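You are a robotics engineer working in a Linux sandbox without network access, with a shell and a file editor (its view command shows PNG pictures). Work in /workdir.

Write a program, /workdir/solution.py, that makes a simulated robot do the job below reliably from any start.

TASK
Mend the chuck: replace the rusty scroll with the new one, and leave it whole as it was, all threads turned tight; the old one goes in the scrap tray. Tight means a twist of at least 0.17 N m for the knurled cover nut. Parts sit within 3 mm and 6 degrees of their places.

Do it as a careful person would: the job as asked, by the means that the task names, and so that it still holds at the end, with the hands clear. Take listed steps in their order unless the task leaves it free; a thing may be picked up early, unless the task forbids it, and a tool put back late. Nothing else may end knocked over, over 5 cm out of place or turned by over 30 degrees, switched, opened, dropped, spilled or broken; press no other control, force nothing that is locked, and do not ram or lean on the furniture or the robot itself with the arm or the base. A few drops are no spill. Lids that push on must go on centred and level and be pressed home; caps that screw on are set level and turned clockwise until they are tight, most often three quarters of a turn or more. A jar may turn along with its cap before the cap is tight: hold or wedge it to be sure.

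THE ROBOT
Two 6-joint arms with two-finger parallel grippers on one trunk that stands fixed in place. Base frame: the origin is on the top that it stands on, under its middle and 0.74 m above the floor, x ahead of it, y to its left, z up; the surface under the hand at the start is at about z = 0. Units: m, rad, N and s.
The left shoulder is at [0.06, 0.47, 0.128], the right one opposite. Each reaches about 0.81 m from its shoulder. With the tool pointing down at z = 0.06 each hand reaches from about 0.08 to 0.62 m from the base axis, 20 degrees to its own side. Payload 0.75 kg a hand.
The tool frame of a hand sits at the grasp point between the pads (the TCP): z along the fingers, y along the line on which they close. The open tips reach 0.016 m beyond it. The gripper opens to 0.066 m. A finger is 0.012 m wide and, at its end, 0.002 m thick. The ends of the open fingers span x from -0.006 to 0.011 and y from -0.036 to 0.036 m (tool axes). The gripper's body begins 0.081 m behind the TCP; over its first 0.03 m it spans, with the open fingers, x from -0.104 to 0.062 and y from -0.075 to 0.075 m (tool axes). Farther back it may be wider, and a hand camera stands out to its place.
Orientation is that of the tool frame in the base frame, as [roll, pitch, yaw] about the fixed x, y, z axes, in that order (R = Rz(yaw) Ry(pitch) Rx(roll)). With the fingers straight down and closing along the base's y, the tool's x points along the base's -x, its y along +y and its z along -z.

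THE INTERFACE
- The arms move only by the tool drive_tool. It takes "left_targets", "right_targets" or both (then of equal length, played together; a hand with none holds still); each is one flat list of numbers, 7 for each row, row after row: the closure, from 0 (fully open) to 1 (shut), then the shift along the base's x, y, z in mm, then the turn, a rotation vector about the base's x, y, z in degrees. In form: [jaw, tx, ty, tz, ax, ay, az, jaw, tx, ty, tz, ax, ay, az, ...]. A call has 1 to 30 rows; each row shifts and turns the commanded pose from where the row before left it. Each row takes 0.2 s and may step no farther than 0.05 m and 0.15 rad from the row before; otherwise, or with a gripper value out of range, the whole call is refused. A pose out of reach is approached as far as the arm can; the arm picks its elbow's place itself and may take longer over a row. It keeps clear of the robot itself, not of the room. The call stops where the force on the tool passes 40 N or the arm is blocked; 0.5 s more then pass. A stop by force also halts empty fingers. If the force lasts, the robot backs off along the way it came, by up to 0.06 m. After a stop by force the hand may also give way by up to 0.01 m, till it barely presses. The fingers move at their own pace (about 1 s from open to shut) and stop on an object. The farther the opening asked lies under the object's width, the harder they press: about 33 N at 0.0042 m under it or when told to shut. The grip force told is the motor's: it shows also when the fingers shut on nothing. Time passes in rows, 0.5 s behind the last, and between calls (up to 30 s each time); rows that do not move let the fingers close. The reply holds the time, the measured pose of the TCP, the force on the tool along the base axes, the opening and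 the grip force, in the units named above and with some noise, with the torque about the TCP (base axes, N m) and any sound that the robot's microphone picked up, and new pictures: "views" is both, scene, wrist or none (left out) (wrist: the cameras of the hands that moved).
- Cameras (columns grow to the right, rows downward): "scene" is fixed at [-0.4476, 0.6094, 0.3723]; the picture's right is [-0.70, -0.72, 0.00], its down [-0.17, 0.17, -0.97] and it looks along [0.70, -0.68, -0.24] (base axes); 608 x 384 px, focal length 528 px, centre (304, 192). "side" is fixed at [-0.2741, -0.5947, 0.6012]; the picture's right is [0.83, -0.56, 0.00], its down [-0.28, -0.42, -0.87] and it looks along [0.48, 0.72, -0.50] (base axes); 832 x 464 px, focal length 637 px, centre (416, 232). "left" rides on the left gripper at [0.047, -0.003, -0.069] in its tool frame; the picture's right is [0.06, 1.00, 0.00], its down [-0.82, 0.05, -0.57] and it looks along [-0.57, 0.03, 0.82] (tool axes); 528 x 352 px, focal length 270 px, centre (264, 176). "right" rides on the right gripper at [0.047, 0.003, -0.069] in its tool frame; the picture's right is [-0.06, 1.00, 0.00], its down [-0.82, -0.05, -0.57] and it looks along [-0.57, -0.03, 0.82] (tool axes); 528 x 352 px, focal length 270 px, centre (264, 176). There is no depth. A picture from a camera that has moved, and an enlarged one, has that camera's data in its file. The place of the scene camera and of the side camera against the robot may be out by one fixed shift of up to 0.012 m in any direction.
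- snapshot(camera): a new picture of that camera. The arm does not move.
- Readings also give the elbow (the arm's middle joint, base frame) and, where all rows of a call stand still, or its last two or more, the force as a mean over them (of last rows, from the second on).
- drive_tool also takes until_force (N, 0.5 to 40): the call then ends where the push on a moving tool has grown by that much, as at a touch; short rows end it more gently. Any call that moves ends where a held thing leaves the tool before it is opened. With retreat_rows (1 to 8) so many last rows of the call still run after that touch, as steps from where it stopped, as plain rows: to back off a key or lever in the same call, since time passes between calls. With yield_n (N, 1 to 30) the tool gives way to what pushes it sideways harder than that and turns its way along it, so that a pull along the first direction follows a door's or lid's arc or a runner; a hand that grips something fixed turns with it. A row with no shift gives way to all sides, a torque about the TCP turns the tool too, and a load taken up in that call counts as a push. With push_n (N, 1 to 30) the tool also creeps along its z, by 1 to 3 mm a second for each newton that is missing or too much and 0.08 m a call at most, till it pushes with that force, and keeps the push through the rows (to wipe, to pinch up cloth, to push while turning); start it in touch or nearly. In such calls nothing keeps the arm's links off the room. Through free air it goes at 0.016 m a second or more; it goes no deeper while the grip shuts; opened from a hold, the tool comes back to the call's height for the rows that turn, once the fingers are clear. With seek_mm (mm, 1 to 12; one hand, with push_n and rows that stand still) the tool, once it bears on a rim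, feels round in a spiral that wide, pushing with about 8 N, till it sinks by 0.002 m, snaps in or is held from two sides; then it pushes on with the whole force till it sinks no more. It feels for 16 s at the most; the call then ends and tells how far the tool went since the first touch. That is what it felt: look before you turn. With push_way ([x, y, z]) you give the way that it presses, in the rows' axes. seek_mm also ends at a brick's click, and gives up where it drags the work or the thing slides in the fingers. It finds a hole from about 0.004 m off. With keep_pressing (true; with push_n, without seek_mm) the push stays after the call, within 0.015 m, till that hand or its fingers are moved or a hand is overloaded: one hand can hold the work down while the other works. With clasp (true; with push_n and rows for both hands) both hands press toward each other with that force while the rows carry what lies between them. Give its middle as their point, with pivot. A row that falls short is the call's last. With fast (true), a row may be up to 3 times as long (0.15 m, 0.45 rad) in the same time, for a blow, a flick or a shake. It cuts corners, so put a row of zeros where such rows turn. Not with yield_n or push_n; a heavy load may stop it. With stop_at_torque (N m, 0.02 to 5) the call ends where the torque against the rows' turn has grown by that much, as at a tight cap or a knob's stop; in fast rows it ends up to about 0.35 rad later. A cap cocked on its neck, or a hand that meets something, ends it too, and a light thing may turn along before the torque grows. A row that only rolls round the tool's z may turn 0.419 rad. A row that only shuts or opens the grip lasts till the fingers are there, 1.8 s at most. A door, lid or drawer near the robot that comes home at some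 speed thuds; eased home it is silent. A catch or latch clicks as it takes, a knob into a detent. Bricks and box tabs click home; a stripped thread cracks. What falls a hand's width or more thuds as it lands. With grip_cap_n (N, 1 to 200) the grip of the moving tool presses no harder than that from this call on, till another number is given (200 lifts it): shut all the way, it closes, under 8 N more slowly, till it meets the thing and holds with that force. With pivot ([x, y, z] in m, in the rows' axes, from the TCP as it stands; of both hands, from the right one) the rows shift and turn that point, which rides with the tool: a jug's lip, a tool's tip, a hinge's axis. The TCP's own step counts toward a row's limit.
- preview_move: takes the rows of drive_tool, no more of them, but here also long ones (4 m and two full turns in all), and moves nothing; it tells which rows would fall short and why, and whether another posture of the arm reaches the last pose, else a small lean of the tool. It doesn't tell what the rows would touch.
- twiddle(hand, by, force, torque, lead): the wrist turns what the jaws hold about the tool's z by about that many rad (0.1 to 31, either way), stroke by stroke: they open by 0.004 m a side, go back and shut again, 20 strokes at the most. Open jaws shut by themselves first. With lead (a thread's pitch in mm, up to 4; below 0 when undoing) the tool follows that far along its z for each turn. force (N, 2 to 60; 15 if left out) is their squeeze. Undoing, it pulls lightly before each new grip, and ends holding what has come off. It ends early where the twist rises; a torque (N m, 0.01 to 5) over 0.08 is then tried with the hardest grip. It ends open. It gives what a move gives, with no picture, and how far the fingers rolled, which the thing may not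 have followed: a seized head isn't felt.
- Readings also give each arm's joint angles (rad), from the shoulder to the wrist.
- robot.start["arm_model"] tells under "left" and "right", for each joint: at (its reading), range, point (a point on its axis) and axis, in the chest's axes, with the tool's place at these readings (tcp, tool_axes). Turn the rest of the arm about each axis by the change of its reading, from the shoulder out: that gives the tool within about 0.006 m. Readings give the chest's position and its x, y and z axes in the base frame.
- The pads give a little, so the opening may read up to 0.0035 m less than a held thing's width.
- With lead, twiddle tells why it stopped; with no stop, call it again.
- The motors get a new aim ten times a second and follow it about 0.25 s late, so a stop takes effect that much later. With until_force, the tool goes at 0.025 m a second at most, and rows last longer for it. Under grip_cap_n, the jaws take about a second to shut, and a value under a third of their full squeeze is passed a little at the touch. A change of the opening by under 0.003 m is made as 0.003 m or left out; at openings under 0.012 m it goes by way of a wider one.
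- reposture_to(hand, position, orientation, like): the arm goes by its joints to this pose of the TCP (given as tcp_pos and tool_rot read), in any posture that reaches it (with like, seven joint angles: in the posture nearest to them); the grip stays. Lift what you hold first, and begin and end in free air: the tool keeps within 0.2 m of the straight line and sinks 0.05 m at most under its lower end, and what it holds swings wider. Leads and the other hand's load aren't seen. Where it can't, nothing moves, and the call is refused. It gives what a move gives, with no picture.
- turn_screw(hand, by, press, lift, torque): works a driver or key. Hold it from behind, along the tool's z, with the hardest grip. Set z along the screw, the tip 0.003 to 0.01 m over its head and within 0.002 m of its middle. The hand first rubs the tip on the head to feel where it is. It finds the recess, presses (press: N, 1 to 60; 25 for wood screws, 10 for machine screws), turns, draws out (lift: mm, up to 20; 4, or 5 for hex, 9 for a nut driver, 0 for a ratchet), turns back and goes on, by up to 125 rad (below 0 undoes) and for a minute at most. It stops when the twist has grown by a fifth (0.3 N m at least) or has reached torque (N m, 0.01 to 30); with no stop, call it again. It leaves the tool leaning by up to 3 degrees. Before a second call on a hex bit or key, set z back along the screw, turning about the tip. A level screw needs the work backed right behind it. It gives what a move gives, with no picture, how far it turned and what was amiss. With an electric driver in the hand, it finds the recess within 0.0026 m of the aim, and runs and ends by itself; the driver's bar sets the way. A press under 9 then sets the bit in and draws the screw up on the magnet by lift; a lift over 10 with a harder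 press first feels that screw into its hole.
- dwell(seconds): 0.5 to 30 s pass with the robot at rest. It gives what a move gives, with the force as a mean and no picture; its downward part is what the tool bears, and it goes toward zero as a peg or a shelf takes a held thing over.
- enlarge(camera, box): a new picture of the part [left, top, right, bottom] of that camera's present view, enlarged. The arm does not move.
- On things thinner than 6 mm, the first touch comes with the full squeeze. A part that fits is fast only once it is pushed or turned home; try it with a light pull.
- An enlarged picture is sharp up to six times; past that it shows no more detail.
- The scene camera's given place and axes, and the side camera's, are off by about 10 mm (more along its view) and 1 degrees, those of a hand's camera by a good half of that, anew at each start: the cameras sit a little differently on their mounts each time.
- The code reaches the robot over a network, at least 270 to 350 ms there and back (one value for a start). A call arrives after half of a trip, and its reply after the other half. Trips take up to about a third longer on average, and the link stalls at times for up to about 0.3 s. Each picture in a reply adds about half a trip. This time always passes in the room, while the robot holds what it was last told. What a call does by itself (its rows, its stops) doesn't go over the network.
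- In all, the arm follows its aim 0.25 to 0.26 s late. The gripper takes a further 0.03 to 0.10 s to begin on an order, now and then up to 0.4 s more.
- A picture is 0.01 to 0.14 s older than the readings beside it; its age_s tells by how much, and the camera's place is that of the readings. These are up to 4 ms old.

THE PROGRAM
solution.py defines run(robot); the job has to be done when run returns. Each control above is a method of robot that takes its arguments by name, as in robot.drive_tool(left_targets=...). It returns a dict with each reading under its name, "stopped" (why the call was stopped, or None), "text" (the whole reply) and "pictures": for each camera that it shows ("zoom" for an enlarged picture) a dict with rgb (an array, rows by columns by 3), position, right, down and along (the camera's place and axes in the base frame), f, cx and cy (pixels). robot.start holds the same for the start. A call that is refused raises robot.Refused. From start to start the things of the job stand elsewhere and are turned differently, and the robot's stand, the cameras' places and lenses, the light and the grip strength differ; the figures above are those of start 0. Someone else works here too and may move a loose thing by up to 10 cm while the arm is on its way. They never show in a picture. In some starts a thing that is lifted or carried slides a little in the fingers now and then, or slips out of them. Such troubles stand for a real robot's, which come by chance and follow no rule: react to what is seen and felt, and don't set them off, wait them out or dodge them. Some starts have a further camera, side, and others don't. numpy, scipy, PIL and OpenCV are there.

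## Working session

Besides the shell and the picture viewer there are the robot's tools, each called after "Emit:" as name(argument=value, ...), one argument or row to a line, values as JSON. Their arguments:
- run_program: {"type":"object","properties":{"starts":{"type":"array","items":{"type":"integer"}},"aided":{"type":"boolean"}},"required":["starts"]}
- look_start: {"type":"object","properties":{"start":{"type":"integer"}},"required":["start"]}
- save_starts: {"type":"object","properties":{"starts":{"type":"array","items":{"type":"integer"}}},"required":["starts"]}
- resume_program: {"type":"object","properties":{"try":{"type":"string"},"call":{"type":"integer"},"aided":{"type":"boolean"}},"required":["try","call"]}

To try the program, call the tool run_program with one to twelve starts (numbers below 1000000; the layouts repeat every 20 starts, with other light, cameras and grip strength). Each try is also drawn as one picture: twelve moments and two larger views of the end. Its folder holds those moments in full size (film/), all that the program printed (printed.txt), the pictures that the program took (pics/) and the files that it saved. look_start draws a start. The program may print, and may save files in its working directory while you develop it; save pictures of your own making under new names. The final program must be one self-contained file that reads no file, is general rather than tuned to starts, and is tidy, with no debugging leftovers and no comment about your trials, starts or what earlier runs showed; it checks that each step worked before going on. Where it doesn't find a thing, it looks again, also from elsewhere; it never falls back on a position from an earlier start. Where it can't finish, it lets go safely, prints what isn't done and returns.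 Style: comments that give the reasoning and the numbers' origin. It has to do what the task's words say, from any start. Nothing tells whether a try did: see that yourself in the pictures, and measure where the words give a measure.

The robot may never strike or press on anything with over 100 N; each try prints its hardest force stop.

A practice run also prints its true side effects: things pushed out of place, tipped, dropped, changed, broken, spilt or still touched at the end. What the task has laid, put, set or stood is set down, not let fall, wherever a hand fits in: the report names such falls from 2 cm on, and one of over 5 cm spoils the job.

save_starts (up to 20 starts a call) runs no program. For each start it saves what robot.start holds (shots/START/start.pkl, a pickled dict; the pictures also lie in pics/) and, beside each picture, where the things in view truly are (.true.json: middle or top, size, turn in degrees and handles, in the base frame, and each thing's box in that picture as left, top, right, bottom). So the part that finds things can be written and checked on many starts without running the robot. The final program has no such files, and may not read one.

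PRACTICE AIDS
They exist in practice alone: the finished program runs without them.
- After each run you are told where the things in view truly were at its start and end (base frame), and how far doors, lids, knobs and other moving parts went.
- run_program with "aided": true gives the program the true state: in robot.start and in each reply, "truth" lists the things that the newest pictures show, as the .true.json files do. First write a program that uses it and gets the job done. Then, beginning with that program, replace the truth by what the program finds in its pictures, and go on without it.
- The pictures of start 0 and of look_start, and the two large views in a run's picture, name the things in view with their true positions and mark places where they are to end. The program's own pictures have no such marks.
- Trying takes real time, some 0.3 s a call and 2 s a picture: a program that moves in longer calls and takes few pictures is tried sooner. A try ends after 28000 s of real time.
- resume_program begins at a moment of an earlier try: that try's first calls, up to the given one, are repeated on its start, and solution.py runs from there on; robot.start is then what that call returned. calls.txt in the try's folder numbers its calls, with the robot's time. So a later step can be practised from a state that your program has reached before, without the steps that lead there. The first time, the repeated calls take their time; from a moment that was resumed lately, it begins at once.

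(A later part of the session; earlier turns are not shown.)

```bash
cd /workdir && awk '$1>=740 && $1<=900' runs/038_start72/log.txt | cut -c1-200
```

```text
  761 #434    measure_held pic28 s0.71/58 rel [-17.9   0.2  11.1] -0.1 [160.1 -94.4 119.2 y-178 t0.3] true [178 -99 121] y83 t90
  761 #434  free_spot [400.0 -512.0 9.2 y-7 t3.0]
  777 #438   measure_held pic29 s0.89/56 rel [-16.4   0.   10.4] -0.2 [401.4 -511.3 40.3 y-7 t2.9] true [ 399 -522   38] y-61 t92
  789 #448   touch e[ 1.6 -0.1  1.3] F[-2.6 -0.1 12.6]
  796 #452  == 7 pinion cp call 452
  823 #467    INJECT pinion at r56 seat0 fall38
  828 #470  The pinion slipped out of the fingers.
  852 #489    measure_held pic30 s0.83/60 rel [-19.4  -0.2  12.4] -0.3 [75.2 -51.5 119.1 y-58 t0.1] true [ 92 -53 121] y-150 t90
  852 #489  free_spot [512.0 -432.0 9.2 y62 t3.0]
  852 #489   INJECT pinion at r532 seat586 fall34
  867 #492   STOP stopped in row 4 (right hand): the force on the tool passed its limit at 59 N (the readings are from after the
  870 #494  The pinion slipped out of the fingers.
  877 #499   inspect pinion FAIL pic31 s0.50/92 [511.3 -417.7 9.2 y62 t3.0] true [ 525 -426    9] y-75 t93 d
  892 #504    STOP stopped in row 12 (right hand): the force on the tool passed its limit at 59 N (the readings are from after th
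  894 #506    STOP stopped in row 3 (right hand): the force on the tool passed its limit at 56 N (the readings are from after the
  896 #507  GIVEUP in 7 pinion : the right arm is held up on its way
```

View /workdir/runs/038_start72/film.png

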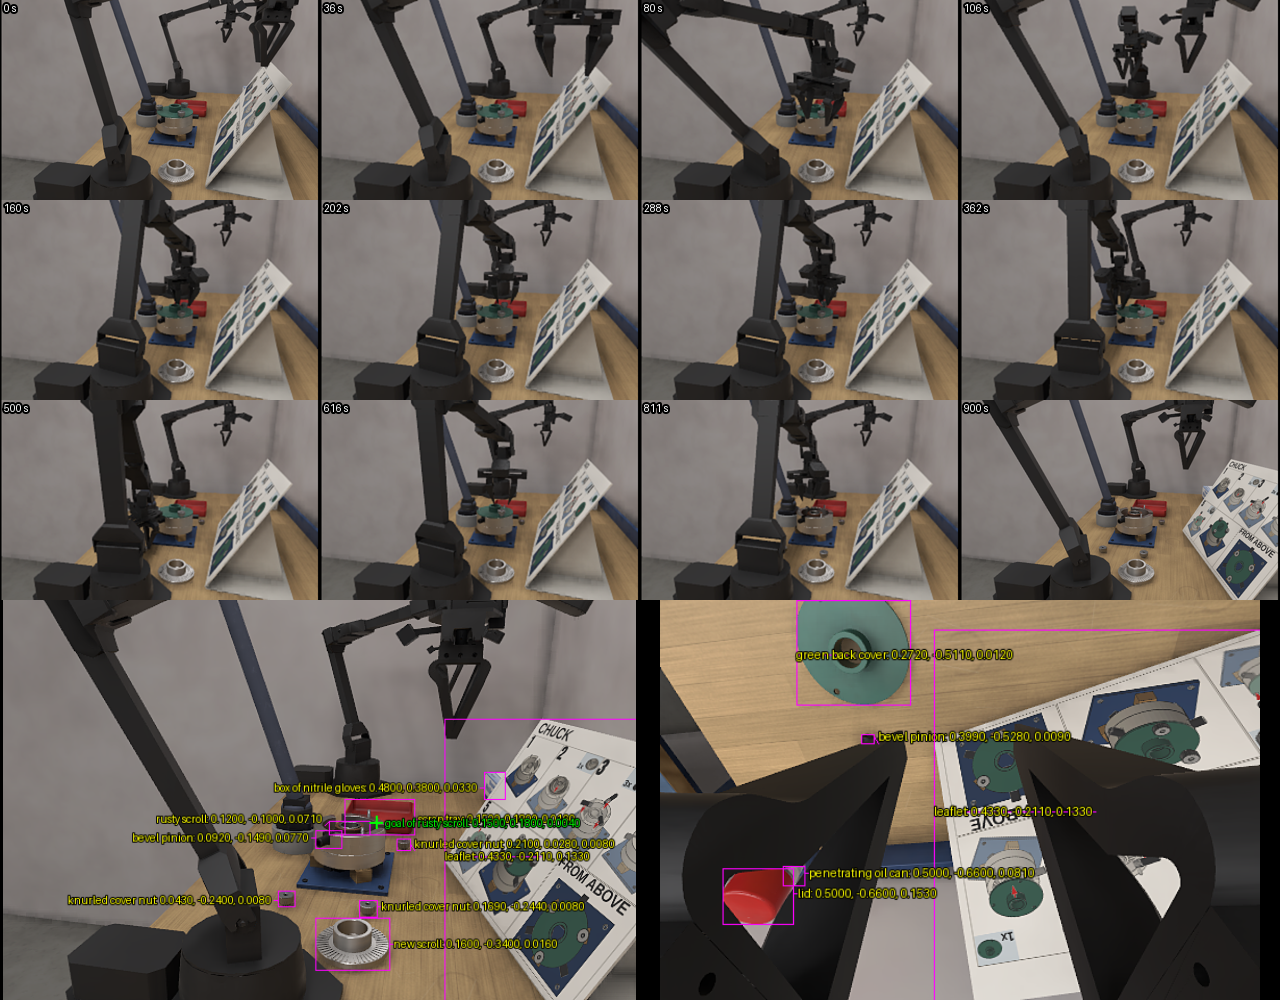

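```bash
cd /workdir && cat src/e_table.py src/a_geom.py src/d_arm.py
```

```text
class Table:
    """A map of the table: where bare wood was seen, and how high the rest may stand."""

    CELL = 0.004
    CORNER = np.array([-0.16, -0.88])

    def __init__(self):
        x, y = np.mgrid[:220, :380] * self.CELL
        self.cells = np.dstack([x + self.CORNER[0], y + self.CORNER[1], 0 * x])
        self.bare = np.zeros(x.shape, bool)

    def flatten(self, shot, colour, height):
        """A colour's mask as it would lie on a level plane at this height, and the cells that the shot shows."""
        uv = shot.project(self.cells + UP * height)
        seen = shot.sees(uv) & self.disc(shot.eye, 1.6 * (shot.eye[2] - height))
        return (shot.sample(shot.colours[colour].astype(np.float32), uv) > 0.5) & seen, seen

    def note(self, shot):
        self.bare |= self.flatten(shot, 'wood', 0)[0]

    def disc(self, centre, radius):
        return (self.cells[..., 0] - centre[0]) ** 2 + (self.cells[..., 1] - centre[1]) ** 2 < radius ** 2

    def index(self, points):
        i = ((points[..., :2] - self.CORNER) / self.CELL).round().astype(int)
        i = np.clip(i, 0, np.array(self.bare.shape) - 1)
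        return i[..., 0], i[..., 1]

    def blobs(self, shot, colour, height, inner, outer):
        """Places at this height where the colour fills a disc of the inner radius and ends within the outer."""
        mask, seen = (m.astype(np.float32) for m in self.flatten(shot, colour, height))
        n = int(outer / self.CELL) + 4
        r = np.hypot(*np.mgrid[-n:n + 1, -n:n + 1]) * self.CELL

        def share(region):
            kernel = region.astype(np.float32) / region.sum()
            return cv2.filter2D(mask, -1, kernel) / np.maximum(cv2.filter2D(seen, -1, kernel), 0.6)
        score = cv2.GaussianBlur(share(r <= inner) - share((r > outer) & (r <= outer + 0.012)), (0, 0), 1.2)
        peaks = (score == ndimage.maximum_filter(score, n)) & (score > 0.4)
        return list(self.cells[peaks][np.argsort(-score[peaks])])

    def heights(self, things):
        """The height of each cell, given the known things as (centre, radius, top)."""
        known = np.zeros(self.bare.shape)
        for centre, radius, top in things:
            known = np.maximum(known, self.disc(centre, radius) * top)
        unknown = ndimage.binary_opening(~self.bare & (known == 0) & (self.cells[..., 0] > 0), iterations=2)
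        rows = np.arange(len(unknown))[:, None]
        depth = (rows - np.maximum.accumulate(rows * ~unknown, axis=0)) * self.CELL
        guessed = ndimage.maximum_filter1d(np.minimum(1.8 * depth, 0.27), 15, axis=1)
        return np.maximum(known, guessed)


def hand_points(width):
    """Points on the underside of the fingers, the camera and the gripper's body, in the tool frame."""
    y = width / 2
    points = [[x, side * (y + out), z] for side in (1, -1) for x, out, z in (
        (0.004, 0.002, 0.016), (-0.012, 0.008, -0.014), (0.015, 0.015, -0.014), (-0.025, 0.02, -0.045),
        (0.025, 0.036, -0.045))]
    points += [[x, y, -0.055] for x in (0.04, 0.07) for y in (-0.02, 0, 0.02)]
    points += [[x, y, -0.081] for x in np.linspace(-0.104, 0.062, 8) for y in np.linspace(-0.075, 0.075, 7)]
    return np.array(points)
import contextlib
import dataclasses
import functools
import itertools
import math

import cv2
import numpy as np
from scipy import ndimage
from scipy.optimize import least_squares
from scipy.spatial.transform import Rotation

inv = np.linalg.inv
norm = np.linalg.norm
UP = np.array([0.0, 0.0, 1.0])


def turn(vector):
    return Rotation.from_rotvec(vector).as_matrix()


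def turn_vector(R):
    return Rotation.from_matrix(R).as_rotvec()


def rigid(R=None, p=(0, 0, 0)):
    T = np.eye(4)
    T[:3, 3] = p
    if R is not None:
        T[:3, :3] = R
    return T


def apply(T, points):
    return np.asarray(points) @ T[:3, :3].T + T[:3, 3]


def shifted(T, by):
    return rigid(T[:3, :3], T[:3, 3] + by)


def gap(A, B):
    """Shift and turn (world axes) that take pose A to pose B."""
    return np.r_[B[:3, 3] - A[:3, 3], turn_vector(B[:3, :3] @ A[:3, :3].T)]


def nudged(T, by):
    return rigid(turn(by[3:]) @ T[:3, :3], T[:3, 3] + by[:3])


def level(angle):
    """The horizontal unit vector at this angle."""
    return np.array([math.cos(angle), math.sin(angle), 0.0])


def upright(p, yaw=0.0):
    return rigid(turn(UP * yaw), p)


def heading(T):
    return math.atan2(T[1, 0], T[0, 0])


def twist(A, B):
    """How far pose B is turned from pose A about their z."""
    M = A[:3, :3].T @ B[:3, :3]
    return math.atan2(M[1, 0] - M[0, 1], M[0, 0] + M[1, 1])


def tilt(T):
    return math.acos(np.clip(T[2, 2], -1, 1))


def wrap(angle, period=2 * math.pi):
    return (angle + period / 2) % period - period / 2


def downward(p, yaw, lean=0.0):
    """Tool pose with the fingers down and the camera looking toward yaw; lean tips the fingers that way."""
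    return rigid(turn(UP * yaw) @ turn([0, -lean, 0]) @ np.diag([-1.0, 1.0, -1.0]), p)


class Slipped(Exception):
    """The part is not in the fingers where it should be."""


class GiveUp(Exception):
    """The job cannot go on."""


class Chain:
    """Kinematics of one arm, from robot.start["arm_model"]."""

    JOINTS = [0, 1, 3, 4, 5, 6]     # the third entry of the seven is a dummy that never moves

    def __init__(self, start, side):
        model = start['arm_model'][side]
        chest = UP * round(start['chest position'][2], 3)
        axes = np.array(model['axis'])[self.JOINTS]
        self.axes = axes / norm(axes, axis=1)[:, None]
        self.points = np.array(model['point'])[self.JOINTS] + chest
        self.q0 = np.array(model['at'])[self.JOINTS]
        self.limits = np.array(model['range'])[self.JOINTS]
        self.T0 = rigid(Rotation.from_matrix(np.array(model['tool_axes']).T).as_matrix(), model['tcp'] + chest)

    def forward(self, q):
        """The tool's pose and the Jacobian."""
        R, t, axes, points = np.eye(3), np.zeros(3), [], []
        for axis, point, Q in zip(self.axes, self.points, turn(self.axes * (q - self.q0)[:, None])):
            axes.append(R @ axis)
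            points.append(R @ point + t)
            t = t + R @ (point - Q @ point)
            R = R @ Q
        T = rigid(R, t) @ self.T0
        return T, np.vstack([np.cross(axes, T[:3, 3] - np.array(points)).T, np.array(axes).T])

    def inverse(self, T, q):
        q = np.array(q, float)
        for _ in range(40):
            now, J = self.forward(q)
            step = np.linalg.solve(J.T @ J + 1e-6 * np.eye(6), J.T @ gap(now, T))
            size = abs(step).max()
            q += step * min(1.0, 0.4 / max(size, 1e-9))
            if size < 1e-6:
                break
        return q


class Hand:
    """One arm with its gripper and camera. Poses are true poses, not readings."""

    SPREAD = np.r_[[0.05] * 6, [0.006] * 3, [0.01] * 3, 0.03, 0.03, 0.012]

    PLAY = np.array([4, 12, 10, 3.5, 3.5, 4]) * 1e-3
    SAG = np.array([0, -12, -12, 0, 2, 0]) * 1e-3

    def __init__(self, robot, side):
        self.robot, self.side = robot, side
        self.chain = Chain(robot.start, side)
        self.errors = np.zeros(15)      # joint offsets, camera shift and turn, shift of the arm's foot
        self.sightings, self.finger_sightings = [], []
        self.jaw = 0.0
        self.slack = np.zeros(6)
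        self.load, self.held = None, None       # the part in the fingers and its pose in the tool frame
        self.shoulder = self.chain.points[0] * [1, 1, 0]
        self.take(robot.start)
        picture = robot.start['pictures'][side]
        axes = Rotation.from_matrix(np.array([picture['right'], picture['down'], picture['along']]).T).as_matrix()
        self.nominal_mount = inv(self.chain.forward(self.q)[0]) @ rigid(axes, picture['position'])

    def take(self, reply):
        """Keep a reply's readings. Joint angles and pose are rounded apart, so fusing them gains a digit."""
        def get(name):
            return reply[self.side + '_' + name]
        self.reply = reply
        q = np.array(get('joint angles'))[Chain.JOINTS]
        T, J = self.chain.forward(q)
        told = rigid(Rotation.from_euler('xyz', get('tool_rot')).as_matrix(), get('tcp_pos'))
        w = np.array([6, 6, 6, 1, 1, 1.0])
        self.q = q + np.linalg.lstsq(np.vstack([J * w[:, None], np.eye(6)]),
                                     np.r_[gap(T, told) * w, np.zeros(6)], rcond=None)[0]
        self.width, self.grip = get('gripper_width'), get('gripper_force')
        self.force = np.array(reply.get(self.side + '_mean force', get('ft_force')))
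        self.torque = np.array(get('torque'))
        return reply

    # Calibration

    def tool_at(self, q, errors):
        return shifted(self.chain.forward(q + errors[:6])[0], errors[12:])

    def mount_at(self, errors):
        return nudged(self.nominal_mount, errors[6:12])

    @property
    def tool(self):
        return self.tool_at(self.q, self.errors)

    @property
    def mount(self):
        return self.mount_at(self.errors)

    def calibrate(self):
        def misfit(x):
            errors = x * self.SPREAD
            mount = self.mount_at(errors)
            parts = [x]
            for q, seen, truly, weight in self.sightings:
                parts.append(weight @ gap(self.tool_at(q, errors) @ mount @ seen, truly))
            for seen, weight in self.finger_sightings:
                parts.append(weight @ gap(mount @ seen, np.eye(4)))
            return np.concatenate(parts)
        self.errors = least_squares(misfit, self.errors / self.SPREAD, method='lm').x * self.SPREAD

    @staticmethod
    def weight(fit, floor):
        cover = 2 * inv(fit.info + np.diag([1e2] * 3 + [1.0] * 3)) + floor
        return np.linalg.cholesky(inv(cover)).T

    def add_sighting(self, shot, fit, truly):
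        J = self.chain.forward(shot.q)[1]
        J[:3] += np.cross(J[3:].T, truly[:3, 3] - self.tool_at(shot.q, self.errors)[:3, 3]).T
        floor = J @ J.T * 0.0006 ** 2 + np.diag([0.0001 ** 2] * 3 + [0.001 ** 2] * 3)
        self.sightings.append((shot.q, inv(shot.T) @ fit.T, truly, self.weight(fit, floor)))
        self.calibrate()
        shot.T = self.tool_at(shot.q, self.errors) @ self.mount

    def picture(self, box=None):
        if box is None:
            return self.robot.snapshot(camera=self.side)['pictures'][self.side]
        return self.robot.enlarge(camera=self.side, box=box)['pictures']['zoom']

    def look(self, box=None):
        """A picture from the hand's camera with the fingers masked out."""
        shot = Shot(self.picture(box), self.tool @ self.mount)
        shot.q = self.q
        y = self.width / 2
        finger = np.array([[-0.003, y - 0.001, 0.017], [0.010, y - 0.001, 0.017], [0.010, y + 0.004, 0.017],
                           [0.016, y + 0.017, -0.014], [0.024, y + 0.036, -0.045], [-0.014, y + 0.002, -0.014],
                           [-0.026, y + 0.004, -0.05], [0.022, y + 0.004, -0.05]])
        for side in (1, -1):
            shot.hide(apply(self.tool, finger * [1, side, 1]))
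        return shot

    def sight_fingers(self):
        shot = Shot(self.picture([132, 88, 396, 264] if self.width < 0.05 else None), self.mount)
        loose = not self.finger_sightings
        spread = np.array([0.008 if loose else 0.002] * 3 + [0.01] * 3)
        fit = best_fit([shot], finger_outline(self.width), np.eye(4), spread,
                       (40, 28) + COARSE if loose else COARSE, tries=12, enough=0.8)
        if fit.score > 0.6:
            floor = np.diag([0.0001 ** 2] * 3 + [0.003 ** 2] * 3)
            self.finger_sightings.append((inv(shot.T) @ fit.T, self.weight(fit, floor)))
            self.calibrate()

    # Motion

    def joints_for(self, T, near=None):
        """The joint readings at which the tool truly stands at T."""
        near = self.q if near is None else near
        return self.chain.inverse(shifted(T, -self.errors[12:]), near + self.errors[:6]) - self.errors[:6]

    def outward(self, p):
        """The direction from the shoulder to this point."""
        return math.atan2(*(p - self.shoulder)[1::-1])

    def posture(self, T):
        """The joint readings for T with the elbow up and room to spare at all joints; None if there are none."""
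        waist = wrap(self.outward(T[:3, 3]) - self.outward(self.tool[:3, 3]) + self.q[0])
        q = np.array([waist, 0.2, 1.3, 0, 1.5, 0])
        q[5] = twist(self.tool_at(q, self.errors), T)
        q = self.joints_for(T, q)
        q[5] = wrap(q[5])
        low, high = self.chain.limits.T
        good = (norm(gap(self.tool_at(q, self.errors), T)) < 1e-3 and q[2] > 0.4 and abs(q[3]) < 1
                and (q > low + 0.08).all() and (q < high - 0.08).all())
        return q if good else None

    def reaches(self, T):
        return self.posture(T) is not None

    def within_reach(self, T, pivot, most=0.6):
        """T, or T leant outward about the pivot by as little as brings it within reach; None if nothing does."""
        across = np.cross(level(self.outward(T[:3, 3])), UP)
        for lean in np.arange(0, most + 0.01, 0.05):
            R = turn(across * lean)
            leant = rigid(R, pivot - R @ pivot) @ T
            if self.reaches(leant):
                return leant
        return None

    def drive(self, steps, **options):
        """Play rows of shift (m) and turn (rad) with the present closure; tell whether the call was stopped."""
        for i in range(0, len(steps), 30):
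            rows = [float(x) for s in steps[i:i + 30] for x in (self.jaw, *(s[:3] * 1000), *np.degrees(s[3:]))]
            reply = self.take(self.robot.drive_tool(**{self.side + '_targets': rows}, **options))
            if reply['stopped']:
                self.slack = np.clip(-self.SAG, -self.PLAY, self.PLAY)
            if self.load and not self.holds(self.load):
                raise Slipped
            if reply['stopped']:
                return True
        return False

    def follow(self, path, rest=0, **options):
        """Take the joints through these readings, making up for their dead band where they reverse."""
        q, slack = self.q, self.slack
        begin = aim = q + self.SAG + slack
        pose, rows, before = self.chain.forward(aim)[0], [], q
        longest = 0.42 if options.get('fast') else 0.145
        for after in path:
            step = after - before
            way = np.sign(step) * (abs(step) > 0.0011)
            taken = np.where(way != 0, way * np.maximum(way * slack, 0.4 * self.PLAY), slack)
            aim = aim + step + taken - slack
            row = gap(pose, self.chain.forward(aim)[0])
            parts = math.ceil(max(norm(row[:3]) / 0.048, norm(row[3:]) / longest, 1e-6))
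            row /= parts
            row[:3] = row[:3].round(4)
            for _ in range(parts):
                rows.append(row)
                pose = nudged(pose, row)
            slack, before = taken, after
        stopped = self.drive(rows + [np.zeros(6)] * rest, **options)
        if not stopped:
            self.slack = np.clip(self.slack + (aim - begin) - (self.q - q), -self.PLAY, self.PLAY)
        return stopped

    def path_to(self, targets, step=0.03):
        """Joint readings along straight lines through the true poses, the last joint kept within its range."""
        path, q, T = [], self.q, self.tool
        for target in targets:
            spin = twist(T, target)
            T = T @ upright([0, 0, 0], spin)
            way = gap(T, target)
            roll, change = q[5], self.joints_for(target, q + np.eye(6)[5] * spin)[5]
            change = np.clip(wrap(change), *self.chain.limits[5] * 0.99) - roll
            n = max(1, math.ceil(max(norm(way[:3]) / step, norm(way[3:]) / 0.11, abs(change) / 0.13)))
            q = q + np.eye(6)[5] * spin
            for k in range(1, n + 1):
                q = self.joints_for(nudged(T, way * k / n), q)
                path.append(np.r_[q[:5], roll + change * k / n])
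            q, T = path[-1], target
        return path

    def move(self, *targets, step=0.02, rest=0, **options):
        return self.follow(self.path_to(targets, step), rest, **options)

    def settle(self, T, sideways=0.0006, height=0.0015, tries=6):
        for _ in range(tries):
            miss = gap(self.tool, T)
            if norm(miss[:2]) < sideways and abs(miss[2]) < height and norm(miss[3:]) < 0.012:
                return True
            if self.force[2] > 11 or self.move(T):
                break
        return False

    def descend(self, T):
        """Come down on T in ever shorter steps, each from the measured pose; False if something is in the way."""
        for above in (0.03, 0.02, 0.012, 0.006, 0.003, 0):
            if above == 0 or above < self.tool[2, 3] - T[2, 3]:
                if self.move(shifted(T, UP * above)) or self.force[2] > 16:
                    return False
        self.settle(T, 0.001, 0.002, 5)
        return norm(gap(self.tool, T)[:3]) < 0.004

    def touch(self, T=None, depth=0.0):
        """Go down to T, or straight down, and on by depth, in short steps till something bears."""
        T, stalls = shifted(self.tool if T is None else T, -UP * depth), 0
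        while stalls < 3 and self.force[2] < 9 and (high := self.tool[2, 3] - T[2, 3]) > 0.001:
            self.move(shifted(self.tool, -UP * 0.003) if stalls else shifted(T, UP * max(0, high - 0.003)))
            stalls = stalls + 1 if self.tool[2, 3] - T[2, 3] > high - 0.0008 else 0

    def roll(self, angle, step=0.38, **options):
        """Turn the last joint alone; above 0 is clockwise seen from behind the hand."""
        n = max(1, math.ceil(abs(angle) / step))
        path = [self.q + np.eye(6)[5] * angle * k / n for k in range(1, n + 1)]
        return self.follow(path, fast=step > 0.14, **options)

    @property
    def skew(self):
        """By how much the held part's z is tipped from the tool's, about the tool's y."""
        return math.atan2(self.held[0, 2], -self.held[2, 2])

    @property
    def awkward(self):
        """Whether the part is held too far from the proper way to be put in."""
        k = self.load.kind
        return self.held[0, 0] > -0.93 if k is PINION else abs(self.skew) > (0.12 if k is NUT else 0.3)

    def set_jaws(self, width):
        if width > 0:
            self.load = None
        self.jaw = float(np.clip(1 - width / 0.066, 0, 1))
        self.drive([np.zeros(6)] * 2)

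    def holds(self, part):
        return self.grip > 10 and any(abs(self.width - width) < 0.004 for width in part.kind.widths)
```

```bash
cd /workdir && cat src/b_vision.py src/c_shapes.py
```

```text
ANY, GREEN, BLUE, DARK = range(4)


class Shot:
    """A picture together with the pose T of its camera."""

    def __init__(self, picture, T):
        self.rgb = np.ascontiguousarray(picture['rgb'])
        self.img = cv2.GaussianBlur(self.rgb.astype(np.float32), (0, 0), 0.7)
        self.f = picture['f']
        self.centre = np.array([picture['cx'], picture['cy']]) - 0.5
        self.T = T
        self.h, self.w = self.rgb.shape[:2]
        self.hidden = np.zeros((self.h, self.w), np.uint8)
        logs = np.log(self.img + 10)
        r, g, b = logs[..., 0], logs[..., 1], logs[..., 2]
        blue = np.clip(b - np.maximum(r, g), -0.05, 0.2) * 300
        self.cues = np.dstack([np.clip(np.minimum(g - r, g - b + 0.12), -0.03, 0.18) * 400, blue,
                               -np.clip(logs.mean(2), 3.6, 4.7) * 80 - np.maximum(blue, 20)]).astype(np.float32)

    def colours(self):
        """Masks of the materials. Colour is taken against the table's own, which cancels the camera's cast."""
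        logs = np.log(cv2.GaussianBlur(self.img, (0, 0), 0.8) + 10)
        red, yellow, light = logs[..., 0] - logs[..., 1], logs[..., 1] - logs[..., 2], logs.mean(2)
        table = (abs(red - 0.19) < 0.13) & (abs(yellow - 0.36) < 0.17) & (light > 4.3)
        usual = [np.median(c[table]) for c in (red, yellow, light)] if table.mean() > 0.03 else (0.19, 0.34, 4.9)
        red, yellow, light = red - usual[0], yellow - usual[1], light - usual[2]
        return {'wood': (abs(red) < 0.085) & (abs(yellow) < 0.14) & (light > -0.85),
                'steel': (yellow < -0.13) & (red > -0.3) & (red < 0.02) & (light > -0.65),
                'grey': (yellow < -0.11) & (red > -0.3) & (red < 0.03),
                'rust': (red > 0.09) & (red < 0.55) & (yellow < 0.1),
                'red': red > 0.55,
                'green': (red < -0.33) & (yellow > -0.4),
                'black': (light < -0.85) & (red < 0.05) & (red > -0.33) & (yellow < -0.14)}

    @property
    def eye(self):
        return self.T[:3, 3]

    def project(self, points):
        X = (np.asarray(points) - self.eye) @ self.T[:3, :3]
        return self.f * X[..., :2] / np.maximum(X[..., 2:], 1e-4) + self.centre

    def ray(self, uv):
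        uv = np.asarray(uv, float)
        return np.concatenate([(uv - self.centre) / self.f, np.ones(uv.shape[:-1] + (1,))], -1) @ self.T[:3, :3].T

    def at_height(self, uv, z):
        d = self.ray(uv)
        return self.eye + d * ((z - self.eye[2]) / np.minimum(d[..., 2:], -1e-3))

    @staticmethod
    def sample(image, uv):
        return cv2.remap(image, uv[..., 0].astype(np.float32), uv[..., 1].astype(np.float32),
                         cv2.INTER_LINEAR, borderMode=cv2.BORDER_REPLICATE)

    def hide(self, points):
        """Mask out what the hull of these points covers."""
        uv = np.clip(self.project(points), -5000, 5000).astype(np.int32)
        cv2.fillConvexPoly(self.hidden, cv2.convexHull(uv), 1)

    def sees(self, uv):
        i = np.clip(uv.round(), 0, [self.w - 1, self.h - 1]).astype(int)
        inside = (uv[..., 0] > 2) & (uv[..., 0] < self.w - 3) & (uv[..., 1] > 2) & (uv[..., 1] < self.h - 3)
        return inside & (self.hidden[i[..., 1], i[..., 0]] == 0)

    def edges(self, uv, normal, cue, reach):
        """Offsets along the outward normals of the best edges within reach (pixels), and which exist."""
        along = np.c_[-normal[:, 1], normal[:, 0]][:, None]
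        steps = np.arange(-reach - 1, reach + 1.01, 0.5)
        grid = uv[:, None] + steps[None, :, None] * normal[:, None]
        colour = sum(self.sample(self.img, grid + a * along) for a in (-1, 0, 1)) / 3
        change = norm(colour[:, 2:] - colour[:, :-2], axis=2)
        rows = np.arange(len(uv))
        weight = np.sqrt(change)
        if cue.any():
            like = sum(self.sample(self.cues, grid + a * along) for a in (-1, 1))[rows, :, np.maximum(cue - 1, 0)] / 2
            fall = cv2.dilate(np.maximum(like[:, :-2] - like[:, 2:], 0), np.ones((1, 3)))
            weight = np.where(cue[:, None] > 0, np.sqrt(weight * fall) * (fall > 2), weight)
        steps = steps[1:-1]
        peak = (change[:, 1:-1] >= change[:, 2:]) & (change[:, 1:-1] > change[:, :-2]) & (change[:, 1:-1] > 3)
        score = weight[:, 1:-1] * peak * np.exp(-0.5 * (steps[1:-1] / (0.8 * reach)) ** 2)
        i = score.argmax(1) + 1
        a, b, c = change[rows, i - 1], change[rows, i], change[rows, i + 1]
        return steps[i] + 0.25 * (a - c) / np.minimum(a - 2 * b + c, -1e-6), score.max(1) > 0


def pack(points, tangents, cue):
    return np.c_[points, tangents, np.full(len(points), cue)]


def ring(centre, radius, n, cue=ANY, eye=None, low=None, hole=False):
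    """A level circle; with low, the outline of a cylinder that reaches down to that height."""
    a = (np.arange(n) + 0.5) * 2 * np.pi / n
    out = np.c_[np.cos(a), np.sin(a), 0 * a]
    points = np.array(centre) + radius * out
    if low is not None:
        points[((eye - points) * out).sum(1) > 0, 2] = low
    return pack(points, np.cross(UP, out) * (-1 if hole else 1), cue)


def line(a, b, n, cue=ANY):
    a, b = np.array(a, float), np.array(b, float)
    return pack(a + (b - a) * (np.arange(n) + 0.5)[:, None] / n, np.tile((b - a) / norm(b - a), (n, 1)), cue)


def unhidden(outline, eye, cylinders):
    """The points that no upright cylinder (x, y, radius, bottom, top) hides from the eye."""
    P = outline[:, :3]
    d = eye - P
    rise = np.where(abs(d[:, 2]) < 1e-6, 1e-6, d[:, 2])
    hid = np.zeros(len(P), bool)
    for x, y, radius, z0, z1 in cylinders:
        t0, t1 = np.sort(np.clip((np.array([z0, z1]) - P[:, 2:]) / rise[:, None], 0, 1), 1).T
        w = np.array([x, y]) - P[:, :2]
        t = np.clip((w * d[:, :2]).sum(1) / ((d[:, :2] ** 2).sum(1) + 1e-12), t0, t1)
        hid |= (t1 > t0 + 1e-6) & (norm(w - t[:, None] * d[:, :2], axis=1) < radius)
    return outline[~hid]


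def measure(shot, shape, T, reach):
    """The shape's visible points at pose T, their normals in the picture, and the edges found there."""
    outline = shape(apply(inv(T), shot.eye))
    P = apply(T, outline[:, :3])
    uv = shot.project(P)
    keep = shot.sees(uv) & ((P - shot.eye) @ shot.T[:3, 2] > 0.01)
    P, uv, outline = P[keep], uv[keep], outline[keep]
    if len(P) == 0:
        return P, np.zeros((0, 2)), np.zeros(0), np.zeros(0, bool)
    t = shot.project(P + 1e-4 * outline[:, 3:6] @ T[:3, :3].T) - uv
    normal = np.c_[-t[:, 1], t[:, 0]] / (norm(t, axis=1, keepdims=True) + 1e-12)
    return (P, normal, *shot.edges(uv, normal, outline[:, 6].astype(int), reach))


class Fit:
    """Pose of a shape whose outline lies on the edges of one or more shots.

    prior is the expected pose and spread its standard deviations (shift, then turn; world axes).
    info is the inverse covariance that the edges give, score the share of the outline that is confirmed.
    """

    def __init__(self, shots, shape, prior, spread, reaches, start=None):
        T = prior if start is None else start
        pull = np.diag(1 / np.array(spread, float) ** 2)
        self.info = np.zeros((6, 6))
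        for reach in reaches:
            J, off = self.linearise(shots, shape, T, reach)
            if len(off) < 6:
                break
            x, x0 = np.zeros(6), gap(prior, T)
            for scale in np.geomspace(reach * 0.7, max(0.35, reach / 8), 6):
                w = 1 / (1 + ((off - J @ x) / scale) ** 2) ** 2 / max(0.7, reach / 3) ** 2
                self.info = J.T @ (J * w[:, None])
                x = np.linalg.solve(self.info + pull, J.T @ (w * off) - pull @ x0)
            T = nudged(T, x)
        self.T, self.points, self.hits = T, 0, 0
        for shot in shots:
            zoom = max(1, round(shot.f / 270))
            _, _, off, ok = measure(shot, shape, T, 2.5 * zoom)
            self.points += len(off)
            self.hits += int((ok & (abs(off) < 0.8 * zoom)).sum())
        self.score = self.hits / max(self.points, 1)

    @staticmethod
    def linearise(shots, shape, T, reach):
        slopes, offsets = [], []
        for shot in shots:
            P, normal, off, ok = measure(shot, shape, T, reach)
            P, normal, R = P[ok], normal[ok], shot.T[:3, :3]
            X = (P - shot.eye) @ R
            g = (shot.f / X[:, 2:] * np.c_[normal, -(normal * X[:, :2]).sum(1) / X[:, 2]]) @ R.T
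            slopes.append(np.c_[g, np.cross(P - T[:3, 3], g)])
            offsets.append(off[ok])
        return np.vstack(slopes), np.concatenate(offsets)


COARSE = (20, 14, 10, 7, 5, 3, 2, 2)
MEDIUM = (10, 7, 5, 3, 2, 2)
FINE = (5, 3, 2, 2)


def best_fit(shots, shape, prior, spread, reaches, tries=6, enough=0.9):
    """The best of several fits that start from scattered poses."""
    scatter = np.random.default_rng(0)
    best = None
    for i in range(tries):
        start = nudged(prior, scatter.normal(0, 0.4, 6) * spread * (i > 0))
        fit = Fit(shots, shape, prior, spread, reaches, start)
        if best is None or fit.score * math.sqrt(fit.points) > best.score * math.sqrt(best.points):
            best = fit
        if best.score > enough:
            break
    return best


STUD_ANGLES = np.radians([60, 180, 300])
SLOT_ANGLES = np.radians([0, 120, 240])
STUDS = [0.0555 * level(a) for a in STUD_ANGLES]
RIM, LID, STUD_TOP = 0.0878, 0.092, 0.1015
THREAD = 0.006
PITCH = 0.001 / (2 * np.pi)


def plate_outline(eye):
    corners = [np.array([0.0752 * x, 0.0853 * y, 0]) for x, y in ((1, 1), (-1, 1), (-1, -1), (1, -1))]
    sides = []
    for a, b in zip(corners, corners[1:] + corners[:1]):
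        z = UP * (0.0017 if (eye - a) @ (a + b) > 0 else 0.0071)
        sides.append(line(a + z, b + z, 24, BLUE))
    return unhidden(np.vstack(sides), eye, [(0, 0, 0.064, 0.02, 0.087)])


def closed_chuck(nuts=(0, 1, 2)):
    def shape(eye):
        parts = [ring(UP * 0.092, 0.06235, 110, GREEN, eye, 0.0891), ring(UP * 0.1118, 0.02083, 30),
                 ring(UP * 0.1118, 0.0149, 40), plate_outline(eye)]
        parts += [ring(STUDS[i] + UP * 0.1079, 0.00325, 14, DARK) for i in nuts]
        solids = [(*STUDS[i][:2], 0.013, 0.092, 0.1075) for i in nuts]
        solids += [(0, 0, 0.0205, 0.092, 0.1115), (0, 0, 0.0615, 0.087, 0.0915)]
        return unhidden(np.vstack(parts), eye, solids)
    return shape


def open_chuck(eye):
    rim = np.vstack([ring(UP * RIM, 0.06245, 90), ring(UP * RIM, 0.048, 72, hole=True)])
    parts = [ring(UP * 0.0872, 0.0149, 30, DARK), ring(UP * 0.0872, 0.0191, 30), plate_outline(eye)]
    for a in SLOT_ANGLES:
        along, across = level(a), level(a + np.pi / 2)
        rim = rim[(abs(rim[:, :3] @ across) > 0.011) | (rim[:, :3] @ along < 0)]
        parts += [line(*[r * along + s * across + UP * RIM for r in (0.05, 0.06)], 8) for s in (0.0084, -0.0084)]
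    parts += [ring(s + UP * STUD_TOP, 0.0019, 8) for s in STUDS]
    return unhidden(np.vstack(parts + [rim]), eye, [(*s[:2], 0.003, RIM, 0.098) for s in STUDS])


def scroll_outline(eye):
    rings = [ring(UP * 0.009, 0.04736, 90), ring(UP * 0.03046, 0.02485, 48), ring(UP * 0.03014, 0.01968, 48, hole=True)]
    return unhidden(np.vstack(rings), eye, [(0, 0, 0.0245, 0.01, 0.03)])


def cover_outline(eye):
    rings = [ring(UP * 0.004, 0.06235, 110, GREEN, eye, 0.0011), ring(UP * 0.0238, 0.02083, 30),
             ring(UP * 0.0238, 0.0149, 40)] + [ring(s + UP * 0.004, 0.00368, 14, hole=True) for s in STUDS]
    return unhidden(np.vstack(rings), eye, [(0, 0, 0.0205, 0.004, 0.0235)])


def nut_outline(eye):
    return np.vstack([ring(UP * 0.01576, 0.01205, 72), ring(UP * 0.0157, 0.00334, 32, DARK)])


def toppled_nut_outline(eye):
    """All edges of a nut, for any side: a knurled disc of 24 x 10 mm on a collar of 16 x 6 mm."""
    parts = [ring(UP * 0.0157, 0.00334, 24, DARK), ring(UP * 0, 0.00334, 24, DARK, hole=True),
             ring(UP * 0, 0.008, 40), ring(UP * 0.006, 0.012, 56), ring(UP * 0.016, 0.012, 56)]
    for radius, z0, z1, n in ((0.012, 0.006, 0.016, 10), (0.008, 0, 0.006, 4)):
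        half = math.acos(min(1, radius / norm(eye[:2])))
        flanks = [radius * level(math.atan2(eye[1], eye[0]) + a) for a in (half, -half)]
        parts += [line(w + UP * z0, w + UP * z1, n) for w in flanks]
    return unhidden(np.vstack(parts), eye, [(0, 0, 0.0118, 0.0061, 0.0156), (0, 0, 0.0078, 0.0001, 0.0061)])


def frustum(eye, z0, r0, z1, r1, cap, n):
    """Silhouette of a dark cone stump round z: its two flanks and the end that is turned toward cap."""
    slope = (r0 - r1) / (z1 - z0)
    end = ring(UP * z1, r1, 28) if cap > 0 else ring(UP * z0, r0, 28)
    out = np.cross(end[:, 3:6], UP) + UP * slope
    edge = (((eye - end[:, :3]) * out).sum(1) > 0) != ((eye - end[:, :3])[:, 2] * cap > 0)
    parts, outward = [end[edge]], [out[edge] + UP * cap]
    half = math.acos(np.clip((r0 - slope * (eye[2] - z0)) / max(norm(eye[:2]), 1e-6), -1, 1))
    for side in (1, -1):
        w = level(math.atan2(eye[1], eye[0]) + side * half)
        parts.append(line(r0 * w + UP * z0, r1 * w + UP * z1, n))
        outward.append(np.tile(w + UP * slope, (n, 1)))
    P, T = np.vstack(parts)[:, :3], np.vstack(parts)[:, 3:6]
    return pack(P, T * np.sign((np.cross(P - eye, T) * np.vstack(outward)).sum(1))[:, None], DARK)


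def pinion_outline(eye):
    """The pinion's frame has x along the shaft, toward the toothed head."""
    eye = eye[[1, 2, 0]]
    shaft = unhidden(frustum(eye, -0.026, 0.0078, 0.01, 0.0078, -1, 22), eye, [(0, 0, 0.0092, 0.0105, 0.018)])
    return np.vstack([shaft, frustum(eye, 0.01, 0.0099, 0.026, 0.00717, 1, 10)])[:, [2, 0, 1, 5, 3, 4, 6]]


FINGER = np.array([[-0.01217, 0.00292, -0.014], [-0.00127, -0.00012, 0.016], [0.00856, -0.00012, 0.016],
                   [0.00856, 0.00197, 0.016], [0.01453, 0.01515, -0.014]])


def finger_outline(width):
    parts = []
    for side in (1, -1):
        corners = (FINGER + [0, width / 2, 0]) * [1, side, 1]
        for i, n in ((0, 30), (1, 14), (3, 30)):
            a, b = corners[i], corners[i + 1]
            a, b = a + (b - a) * 0.05, b + (a - b) * 0.05
            parts.append(line(a, b, n, DARK) if side < 0 else line(b, a, n, DARK))
    outline = np.vstack(parts)
    return lambda eye: outline


@dataclasses.dataclass(eq=False)
class Kind:
    outline: object
    profile: tuple          # (place along the axis, radius) of the rings that bound it
    radius: float           # of its footprint
    grip: tuple             # the TCP's place in its own frame
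    pad: float              # how far along the tool's x that place lies from the middle of the pads
    widths: tuple           # the openings that are read while it is held, the proper one first
    opening: float          # of the fingers on their way to it
    clear: float            # how far over its landing it comes free of the chuck
    blob: tuple             # radii of a disc that it fills and of one that holds it
    axis: int = 2           # of its frame, round which it is turned
    pitch: float = 0.0      # about its y, when it lies on the table
    landing: float = 0.0    # how far over its seat it stays when it is only put on

    def hull(self):
        points = np.vstack([ring(UP * z, radius, 16)[:, :3] for z, radius in self.profile])
        return np.roll(points, self.axis + 1, axis=1)


SCROLL = Kind(scroll_outline, ((0, 0.024), (0, 0.048), (0.009, 0.048), (0.031, 0.025)), radius=0.048,
              grip=(0, 0, 0.031), pad=0.003, widths=(0.0495,), opening=0.063, clear=0.0323, blob=(0.042, 0.054))
COVER = Kind(cover_outline, ((0, 0.03), (0, 0.063), (0.004, 0.063), (0.024, 0.021)), radius=0.063,
             grip=(0, 0, 0.023), pad=0.003, widths=(0.041,), opening=0.06, clear=0.0135, blob=(0.056, 0.07))
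NUT = Kind(nut_outline, ((0, 0.008), (0.006, 0.012), (0.016, 0.012)), radius=0.013,
           grip=(0, 0, 0.02), pad=0, widths=(0.0228,), opening=0.042, clear=0.0035, blob=(0.009, 0.018), landing=THREAD)
PINION = Kind(pinion_outline, ((-0.026, 0.0078), (-0.014, 0.0078), (-0.002, 0.0078), (0.01, 0.0099), (0.026, 0.0072)),
              radius=0.028, grip=(-0.02, 0, 0.0113), pad=0.003, widths=(0.0146, 0.051), opening=0.036, clear=0.021,
              blob=(0.007, 0.032), axis=0, pitch=-0.052)
DISC = UP * 0.011           # the middle of a nut's knurled disc


class Part:
    def __init__(self, name, kind, colour, seat, pose=None):
        self.name, self.kind, self.colour, self.seat = name, kind, colour, seat
        self.pose = pose

    @property
    def at_seat(self):
        return norm(self.pose[:2, 3] - self.seat[:2, 3]) < 0.006 and abs(self.pose[2, 3] - self.seat[2, 3]) < 0.015

    def nearest_seat(self, T):
        """The seat, for the cover turned to the one of its three ways that is nearest to T."""
        ways = SLOT_ANGLES if self.kind is COVER else [0]
        return min((self.seat @ upright([0, 0, 0], a) for a in ways), key=lambda S: abs(twist(S, T)))

    def toppled(self, T):
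        return self.kind is NUT and tilt(T) > 0.5

    def outline(self, T):
        return toppled_nut_outline if self.toppled(T) else self.kind.outline

    def standing(self, p, R):
        """The pose with the axes R whose middle is over p and whose lowest point is as high as p."""
        points = self.kind.hull @ R.T
        middle = R @ DISC if self.kind is NUT else np.zeros(3)
        return rigid(R, p - [middle[0], middle[1], points[:, 2].min()])

    def lying(self, p, yaw, tip=0.0):
        return self.standing(p, turn(UP * yaw) @ turn([0, self.kind.pitch + tip, 0]))

    def ways_to_lie(self, p):
        """The poses in which it may rest at p. A nut also rests on its collar's edge (56 degrees), side or face."""
        around = np.radians(range(0, 360, 20))
        if self.kind is NUT:
            return [self.lying(p, 0), self.lying(p, 0, np.pi), *(self.lying(p, a, t) for a in around for t in (0.98, 1.57))]
        if self.kind is COVER:
            return [self.lying(p, heading(self.pose) + a) for a in np.radians(range(-50, 51, 10))]
        return [self.lying(p, a) for a in (around if self.kind is PINION else [0])]

    def discs(self):
        """The part as discs (middle, radius, top) for the height map."""
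        axis = self.pose[:3, self.kind.axis]
        middles = [(self.pose[:3, 3] + along * axis, radius) for along, radius in self.kind.profile]
        return [(p, radius, p[2] + radius * norm(axis[:2])) for p, radius in middles]

    def grasp(self, yaw, lean=0.0):
        """The tool's pose in the part's frame. A pinion is taken by its tail or, a quarter turn off, by its ends."""
        T = downward(np.multiply(self.kind.grip, [math.cos(yaw) ** 2, 1, 1]) - UP * 0.01, yaw, lean)
        return shifted(T, -self.kind.pad * T[:3, 0] - 0.01 * T[:3, 2])

    def opening(self, T):
        """How far the fingers open to take it with the tool at T."""
        return 0.066 if self.kind is PINION and abs(T[:3, 1] @ self.pose[:3, 0]) > 0.7 else self.kind.opening
```

```bash
cd /workdir && cat src/dbg.py; cat w/lib.py w/ed.py; ls runs/038_start72 runs/038_start72/* | head -60
```

```text
import pickle,builtins,os,traceback,time
np.set_printoptions(precision=4,suppress=True,linewidth=220)
DATA=[]; CALLS=[]; rad=math.radians; STATE={'t':0,'truth':[],'depth':0}
def draw(v,shape,T,im=None,k=1,col=(0,255,0)):
    if im is None:
        im=cv2.resize(v.rgb[...,::-1],None,fx=k,fy=k,interpolation=cv2.INTER_CUBIC)
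    P,n,off,ok=measure(v,shape,T,2.5)
    for u,g in zip(v.project(P),ok&(abs(off)<0.8)):
        cv2.circle(im,tuple(((u+.5)*k-.5).round().astype(int).tolist()),0 if k<2 else 1,col if g else (0,0,255),-1)
    return im
def load(d):
    pic=dict(d['pic'])
    if 'png' in pic: pic['rgb']=cv2.imdecode(pic['png'],1)
    v=Shot(pic,d['T']); v.hidden=np.unpackbits(d['hidden'])[:v.h*v.w].reshape(v.h,v.w)
    v.q=d['q']; return v
def mm(x): return np.r_[np.array(x[:3])*1000,np.degrees(x[3:])].round(1)
def P3(T): return None if T is None else '[%.1f %.1f %.1f y%.0f t%.1f]'%(*T[:3,3]*1000,np.degrees(heading(T)),np.degrees(tilt(T)))
class Counted:
    def __init__(s,robot,n=0): s.r=robot; s.n=n; s.start=robot.start; s.Refused=robot.Refused
    def __getattr__(s,name):
        f=getattr(s.r,name)
        def g(**kw):
            s.n+=1; r=f(**kw); CALLS.append((name,kw,{k:v for k,v in r.items() if k not in('pictures','text','truth')}))
            STATE['t']=r.get('t',STATE['t']); STATE['n']=s.n
            if r.get('pictures'): STATE['truth']=r.get('truth',[])
            if r.get('heard'): log('HEARD',r['heard'])
            st=r.get('stopped')
            if st and not any(w in st for w in ('sank','grown','touch','torque','as much as was asked')): log('STOP',st[:110])
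            return r
        return g
class _P(pickle.Pickler):
    def persistent_id(s,o):
        if isinstance(o,Counted): return 'robot'
        if isinstance(o,Kind): return 'cls:'+[k for k,v in globals().items() if v is o and k.isupper()][0]
        if isinstance(o,type) and globals().get(o.__name__) is o and o.__module__==Counted.__module__: return 'cls:'+o.__name__
        if isinstance(o,dict) and 'pictures' in o and o.get('pictures'): return 'none'
def restore(robot,path):
    class U(pickle.Unpickler):
        def persistent_load(s,k): return robot if k=='robot' else {} if k=='none' else globals()[k[4:]]
    return U(open('/workdir/runs/'+path,'rb')).load()
_log=None
def log(*a):
    if _log: builtins.print('%5.0f #%d'%(STATE['t'],STATE.get('n',0)),' '*STATE['depth'],*a,file=_log,flush=True)
def print(*a): log(*a); builtins.print(*a)
def truth_of(name,T):
    t=[t for t in STATE['truth'] if name in t['name'] and 'centre' in t]
    if not t or T is None: return ''
    t=min(t,key=lambda t:norm(np.array(t['centre'])-T[:3,3])); return 'true %s y%.0f t%.0f'%((np.array(t['centre'])*1000).round().astype(int),t['yaw'],t['tilt'])
def hook(cls,name,after):
    f=getattr(cls,name)
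    def g(*a,**k):
        STATE['depth']+=1
        try: r=f(*a,**k)
        finally: STATE['depth']-=1
        m=after(r,*a,**k)
        if m: log(name,m)
        return r
    setattr(cls,name,g)
FITS=[]
def _looked(v,h,box=None):
    DATA.append(dict(tag=traceback.extract_stack()[-3].name,t=STATE['t'],side=h.side,pic=dict(png=cv2.imencode('.png',v.rgb)[1],f=v.f,cx=v.centre[0]+.5,cy=v.centre[1]+.5),T=v.T,hidden=np.packbits(v.hidden),q=v.q,tool=h.tool,width=h.width,truth=STATE['truth'],mount=h.mount,held=h.held,load=h.load and h.load.name)); FITS.clear()
def _fitted(r,f,*a,**k): FITS.append(f); del FITS[:-40]
def _best(): 
    if not FITS: return 'nofit'
    f=max(FITS,key=lambda f:f.score); return 'pic%d s%.2f/%d'%(len(DATA)-1,f.score,f.points)
def _pose(part,T):
    if T is not None and DATA: DATA[-1].update(part=part.name,fit=T)
    return P3(T)+' '+truth_of(part.name,T) if T is not None else ''
def install():
    hook(Hand,'look',_looked); hook(Fit,'__init__',_fitted)
    hook(Hand,'sight_fingers',lambda r,h:'%s n%d %s'%(h.side,len(h.finger_sightings),_best()))
    hook(Hand,'add_sighting',lambda r,h,v,f,C:'%s pic%d s%.2f/%d was %s'%(h.side,len(DATA)-1,f.score,f.points,mm(gap(C,f.T))))
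    hook(Job,'sight_chuck',lambda r,j,*a:None if r else 'FAIL '+_best())
    hook(Job,'inspect',lambda r,j,h,p,g:'%s %s %s %s d%s'%(p.name,'ok' if r else 'FAIL',_best(),_pose(p,p.pose if r else g),mm(gap(g,p.pose))[:3] if r else ''))
    hook(Job,'measure_held',lambda r,j,h:'%s rel %s %.1f %s'%(_best(),(h.held[:3,3]*1000).round(1),np.degrees(math.asin(h.held[0,2])),_pose(h.load,h.tool@h.held)))
    hook(Job,'find_tray',lambda r,j:'%s %s'%(j.tray,truth_of('scrap tray',upright(j.tray))))
    hook(Job,'free_spot',lambda r,j,h,p:P3(r))
    hook(Job,'lift',lambda r,j,h:None if r else 'STUCK')
    hook(Job,'set_down',lambda r,j,h,T:None if r else 'FAIL')
    hook(Job,'enter',lambda r,j,h,p:'ok' if r else 'FAIL')
    hook(Job,'stroke',lambda r,j,n,t,a,**k:'%.1f->%.2f %s Tz %.2f e%s F%s'%(a,r[0],'STOP' if r[1] else '',j.right.torque[2],((j.right.tool[:3,3]-n.seat[:3,3])*1000).round(1),j.right.force.round()) if r[1] or abs(a)<1 or VERBOSE else None)
    hook(Hand,'touch',lambda r,h,T=None,depth=0:'e%s F%s'%('' if T is None else mm(gap(T,h.tool))[:3],h.force))
    hook(Job,'tighten',lambda r,j,n,drag:'drag %.2f Tz %s'%(drag,[c[2]['right_torque'][2] for c in CALLS[-11:-2]])+('' if r else ' FAIL'))
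    hook(Job,'seated',lambda r,j,h,p:'%s %s %s d%s %s'%(p.name,'ok' if r else 'FAIL',_best(),(gap(p.seat,max(FITS,key=lambda f:f.score).T)[:3]@p.seat[:3,:3]*1000).round(1),truth_of(p.name,p.seat)))
    hook(Job,'pick',lambda r,j,h,p:None if r else 'FAIL w%.4f g%.0f'%(h.width,h.grip))
    hook(Job,'screw_on',lambda r,j,*a:None if r else 'FAIL')
    f0=Job.holds_down
    def hd(h):
        T=h.tool; r=f0(h); log('holds_down','ok' if r else 'FAIL',mm(gap(T,h.tool))[:3],h.force); return r
    Job.holds_down=staticmethod(hd)
    hook(Job,'regrip',lambda r,j,*a:None if r else 'FAIL')
    hook(Job,'run_down',lambda r,j,*a:None if r is not None else 'FAIL')
    hook(Job,'put_in_tray',lambda r,j,*a:None if r else 'FAIL')
    hook(Hand,'descend',lambda r,h,T:None if r else 'FAIL e%s F%s'%(mm(gap(T,h.tool)),h.force))
VERBOSE=False; RESUME=None; LAST=99
def finish(job):
    pickle.dump((DATA,dict(calls=CALLS,bare=job.table.bare,heights=job.heights())),open('data.pkl','wb'))
def run(robot):
    global _log
    _log=open('log.txt','w'); install(); robot=Counted(robot); first=0; t0=time.time()
    if RESUME: robot.n,first,job=restore(robot,RESUME)
    else: job=Job(robot)
    try:
        for i,(name,step) in enumerate(job.steps()):
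            if i<first or i>LAST: continue
            _P(open(f'cp_{i}.pkl','wb')).dump((robot.n,i,job)); log('==',i,name,'cp call',robot.n)
            step()
            if i<2: h=(job.right,job.left)[i]; log('errors',np.degrees(h.errors[:6]).round(1),mm(h.errors[6:12]),(h.errors[12:]*1000).round(1),P3(job.chuck))
        job.leave(); print('DONE %.0fs real, %.0f cpu'%(time.time()-t0,time.process_time()))
    except GiveUp as e: print('GIVEUP in',i,name,':',e); job.leave()
    except Exception: print('CRASH in',i,name,traceback.format_exc()[-700:])
    finish(job)
import sys,glob; sys.path.insert(0,'/workdir/w')
from mont import mont
for f in sorted(glob.glob('/workdir/src/[a-f]_*.py'))+['/workdir/src/dbg.py']: exec(compile(open(f).read(),f,'exec'))
def data(run): return pickle.load(open(f'/workdir/runs/{run}/data.pkl','rb'))
KINDS={'nut':NUT,'cover':COVER,'pinion':PINION,'new scroll':SCROLL,'rusty scroll':SCROLL}
print=builtins.print
def sub(f,a,b,n=1):
    f='/workdir/src/'+f
    s=open(f).read(); assert s.count(a)>=1,(f,a); open(f,'w').write(s.replace(a,b,n))
def between(f,a,b,new):
    """replace from the start of a up to (not including) b"""
    f='/workdir/src/'+f
    s=open(f).read(); i=s.index(a); j=s.index(b,i+1) if b else len(s); open(f,'w').write(s[:i]+new+s[j:])
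runs/038_start72/calls.txt
runs/038_start72/cp_0.pkl
runs/038_start72/cp_1.pkl
runs/038_start72/cp_2.pkl
runs/038_start72/cp_3.pkl
runs/038_start72/cp_4.pkl
runs/038_start72/cp_5.pkl
runs/038_start72/cp_6.pkl
runs/038_start72/cp_7.pkl
runs/038_start72/data.pkl
runs/038_start72/film.png
runs/038_start72/log.txt
runs/038_start72/printed.txt
runs/038_start72/solution.py

runs/038_start72:
calls.txt
cp_0.pkl
cp_1.pkl
cp_2.pkl
cp_3.pkl
cp_4.pkl
cp_5.pkl
cp_6.pkl
cp_7.pkl
data.pkl
film
film.png
log.txt
pics
printed.txt
solution.py

runs/038_start72/film:
00_0s.png
01_36s.png
02_80s.png
03_106s.png
04_160s.png
05_202s.png
06_288s.png
07_362s.png
08_500s.png
09_616s.png
10_811s.png
11_900s.png

runs/038_start72/pics:
000_left.json
000_left.png
000_right.json
000_right.png
000_scene.json
000_scene.png
000_side.json
000_side.png
005_right.json
005_right.png
007_right.json
007_right.png
```

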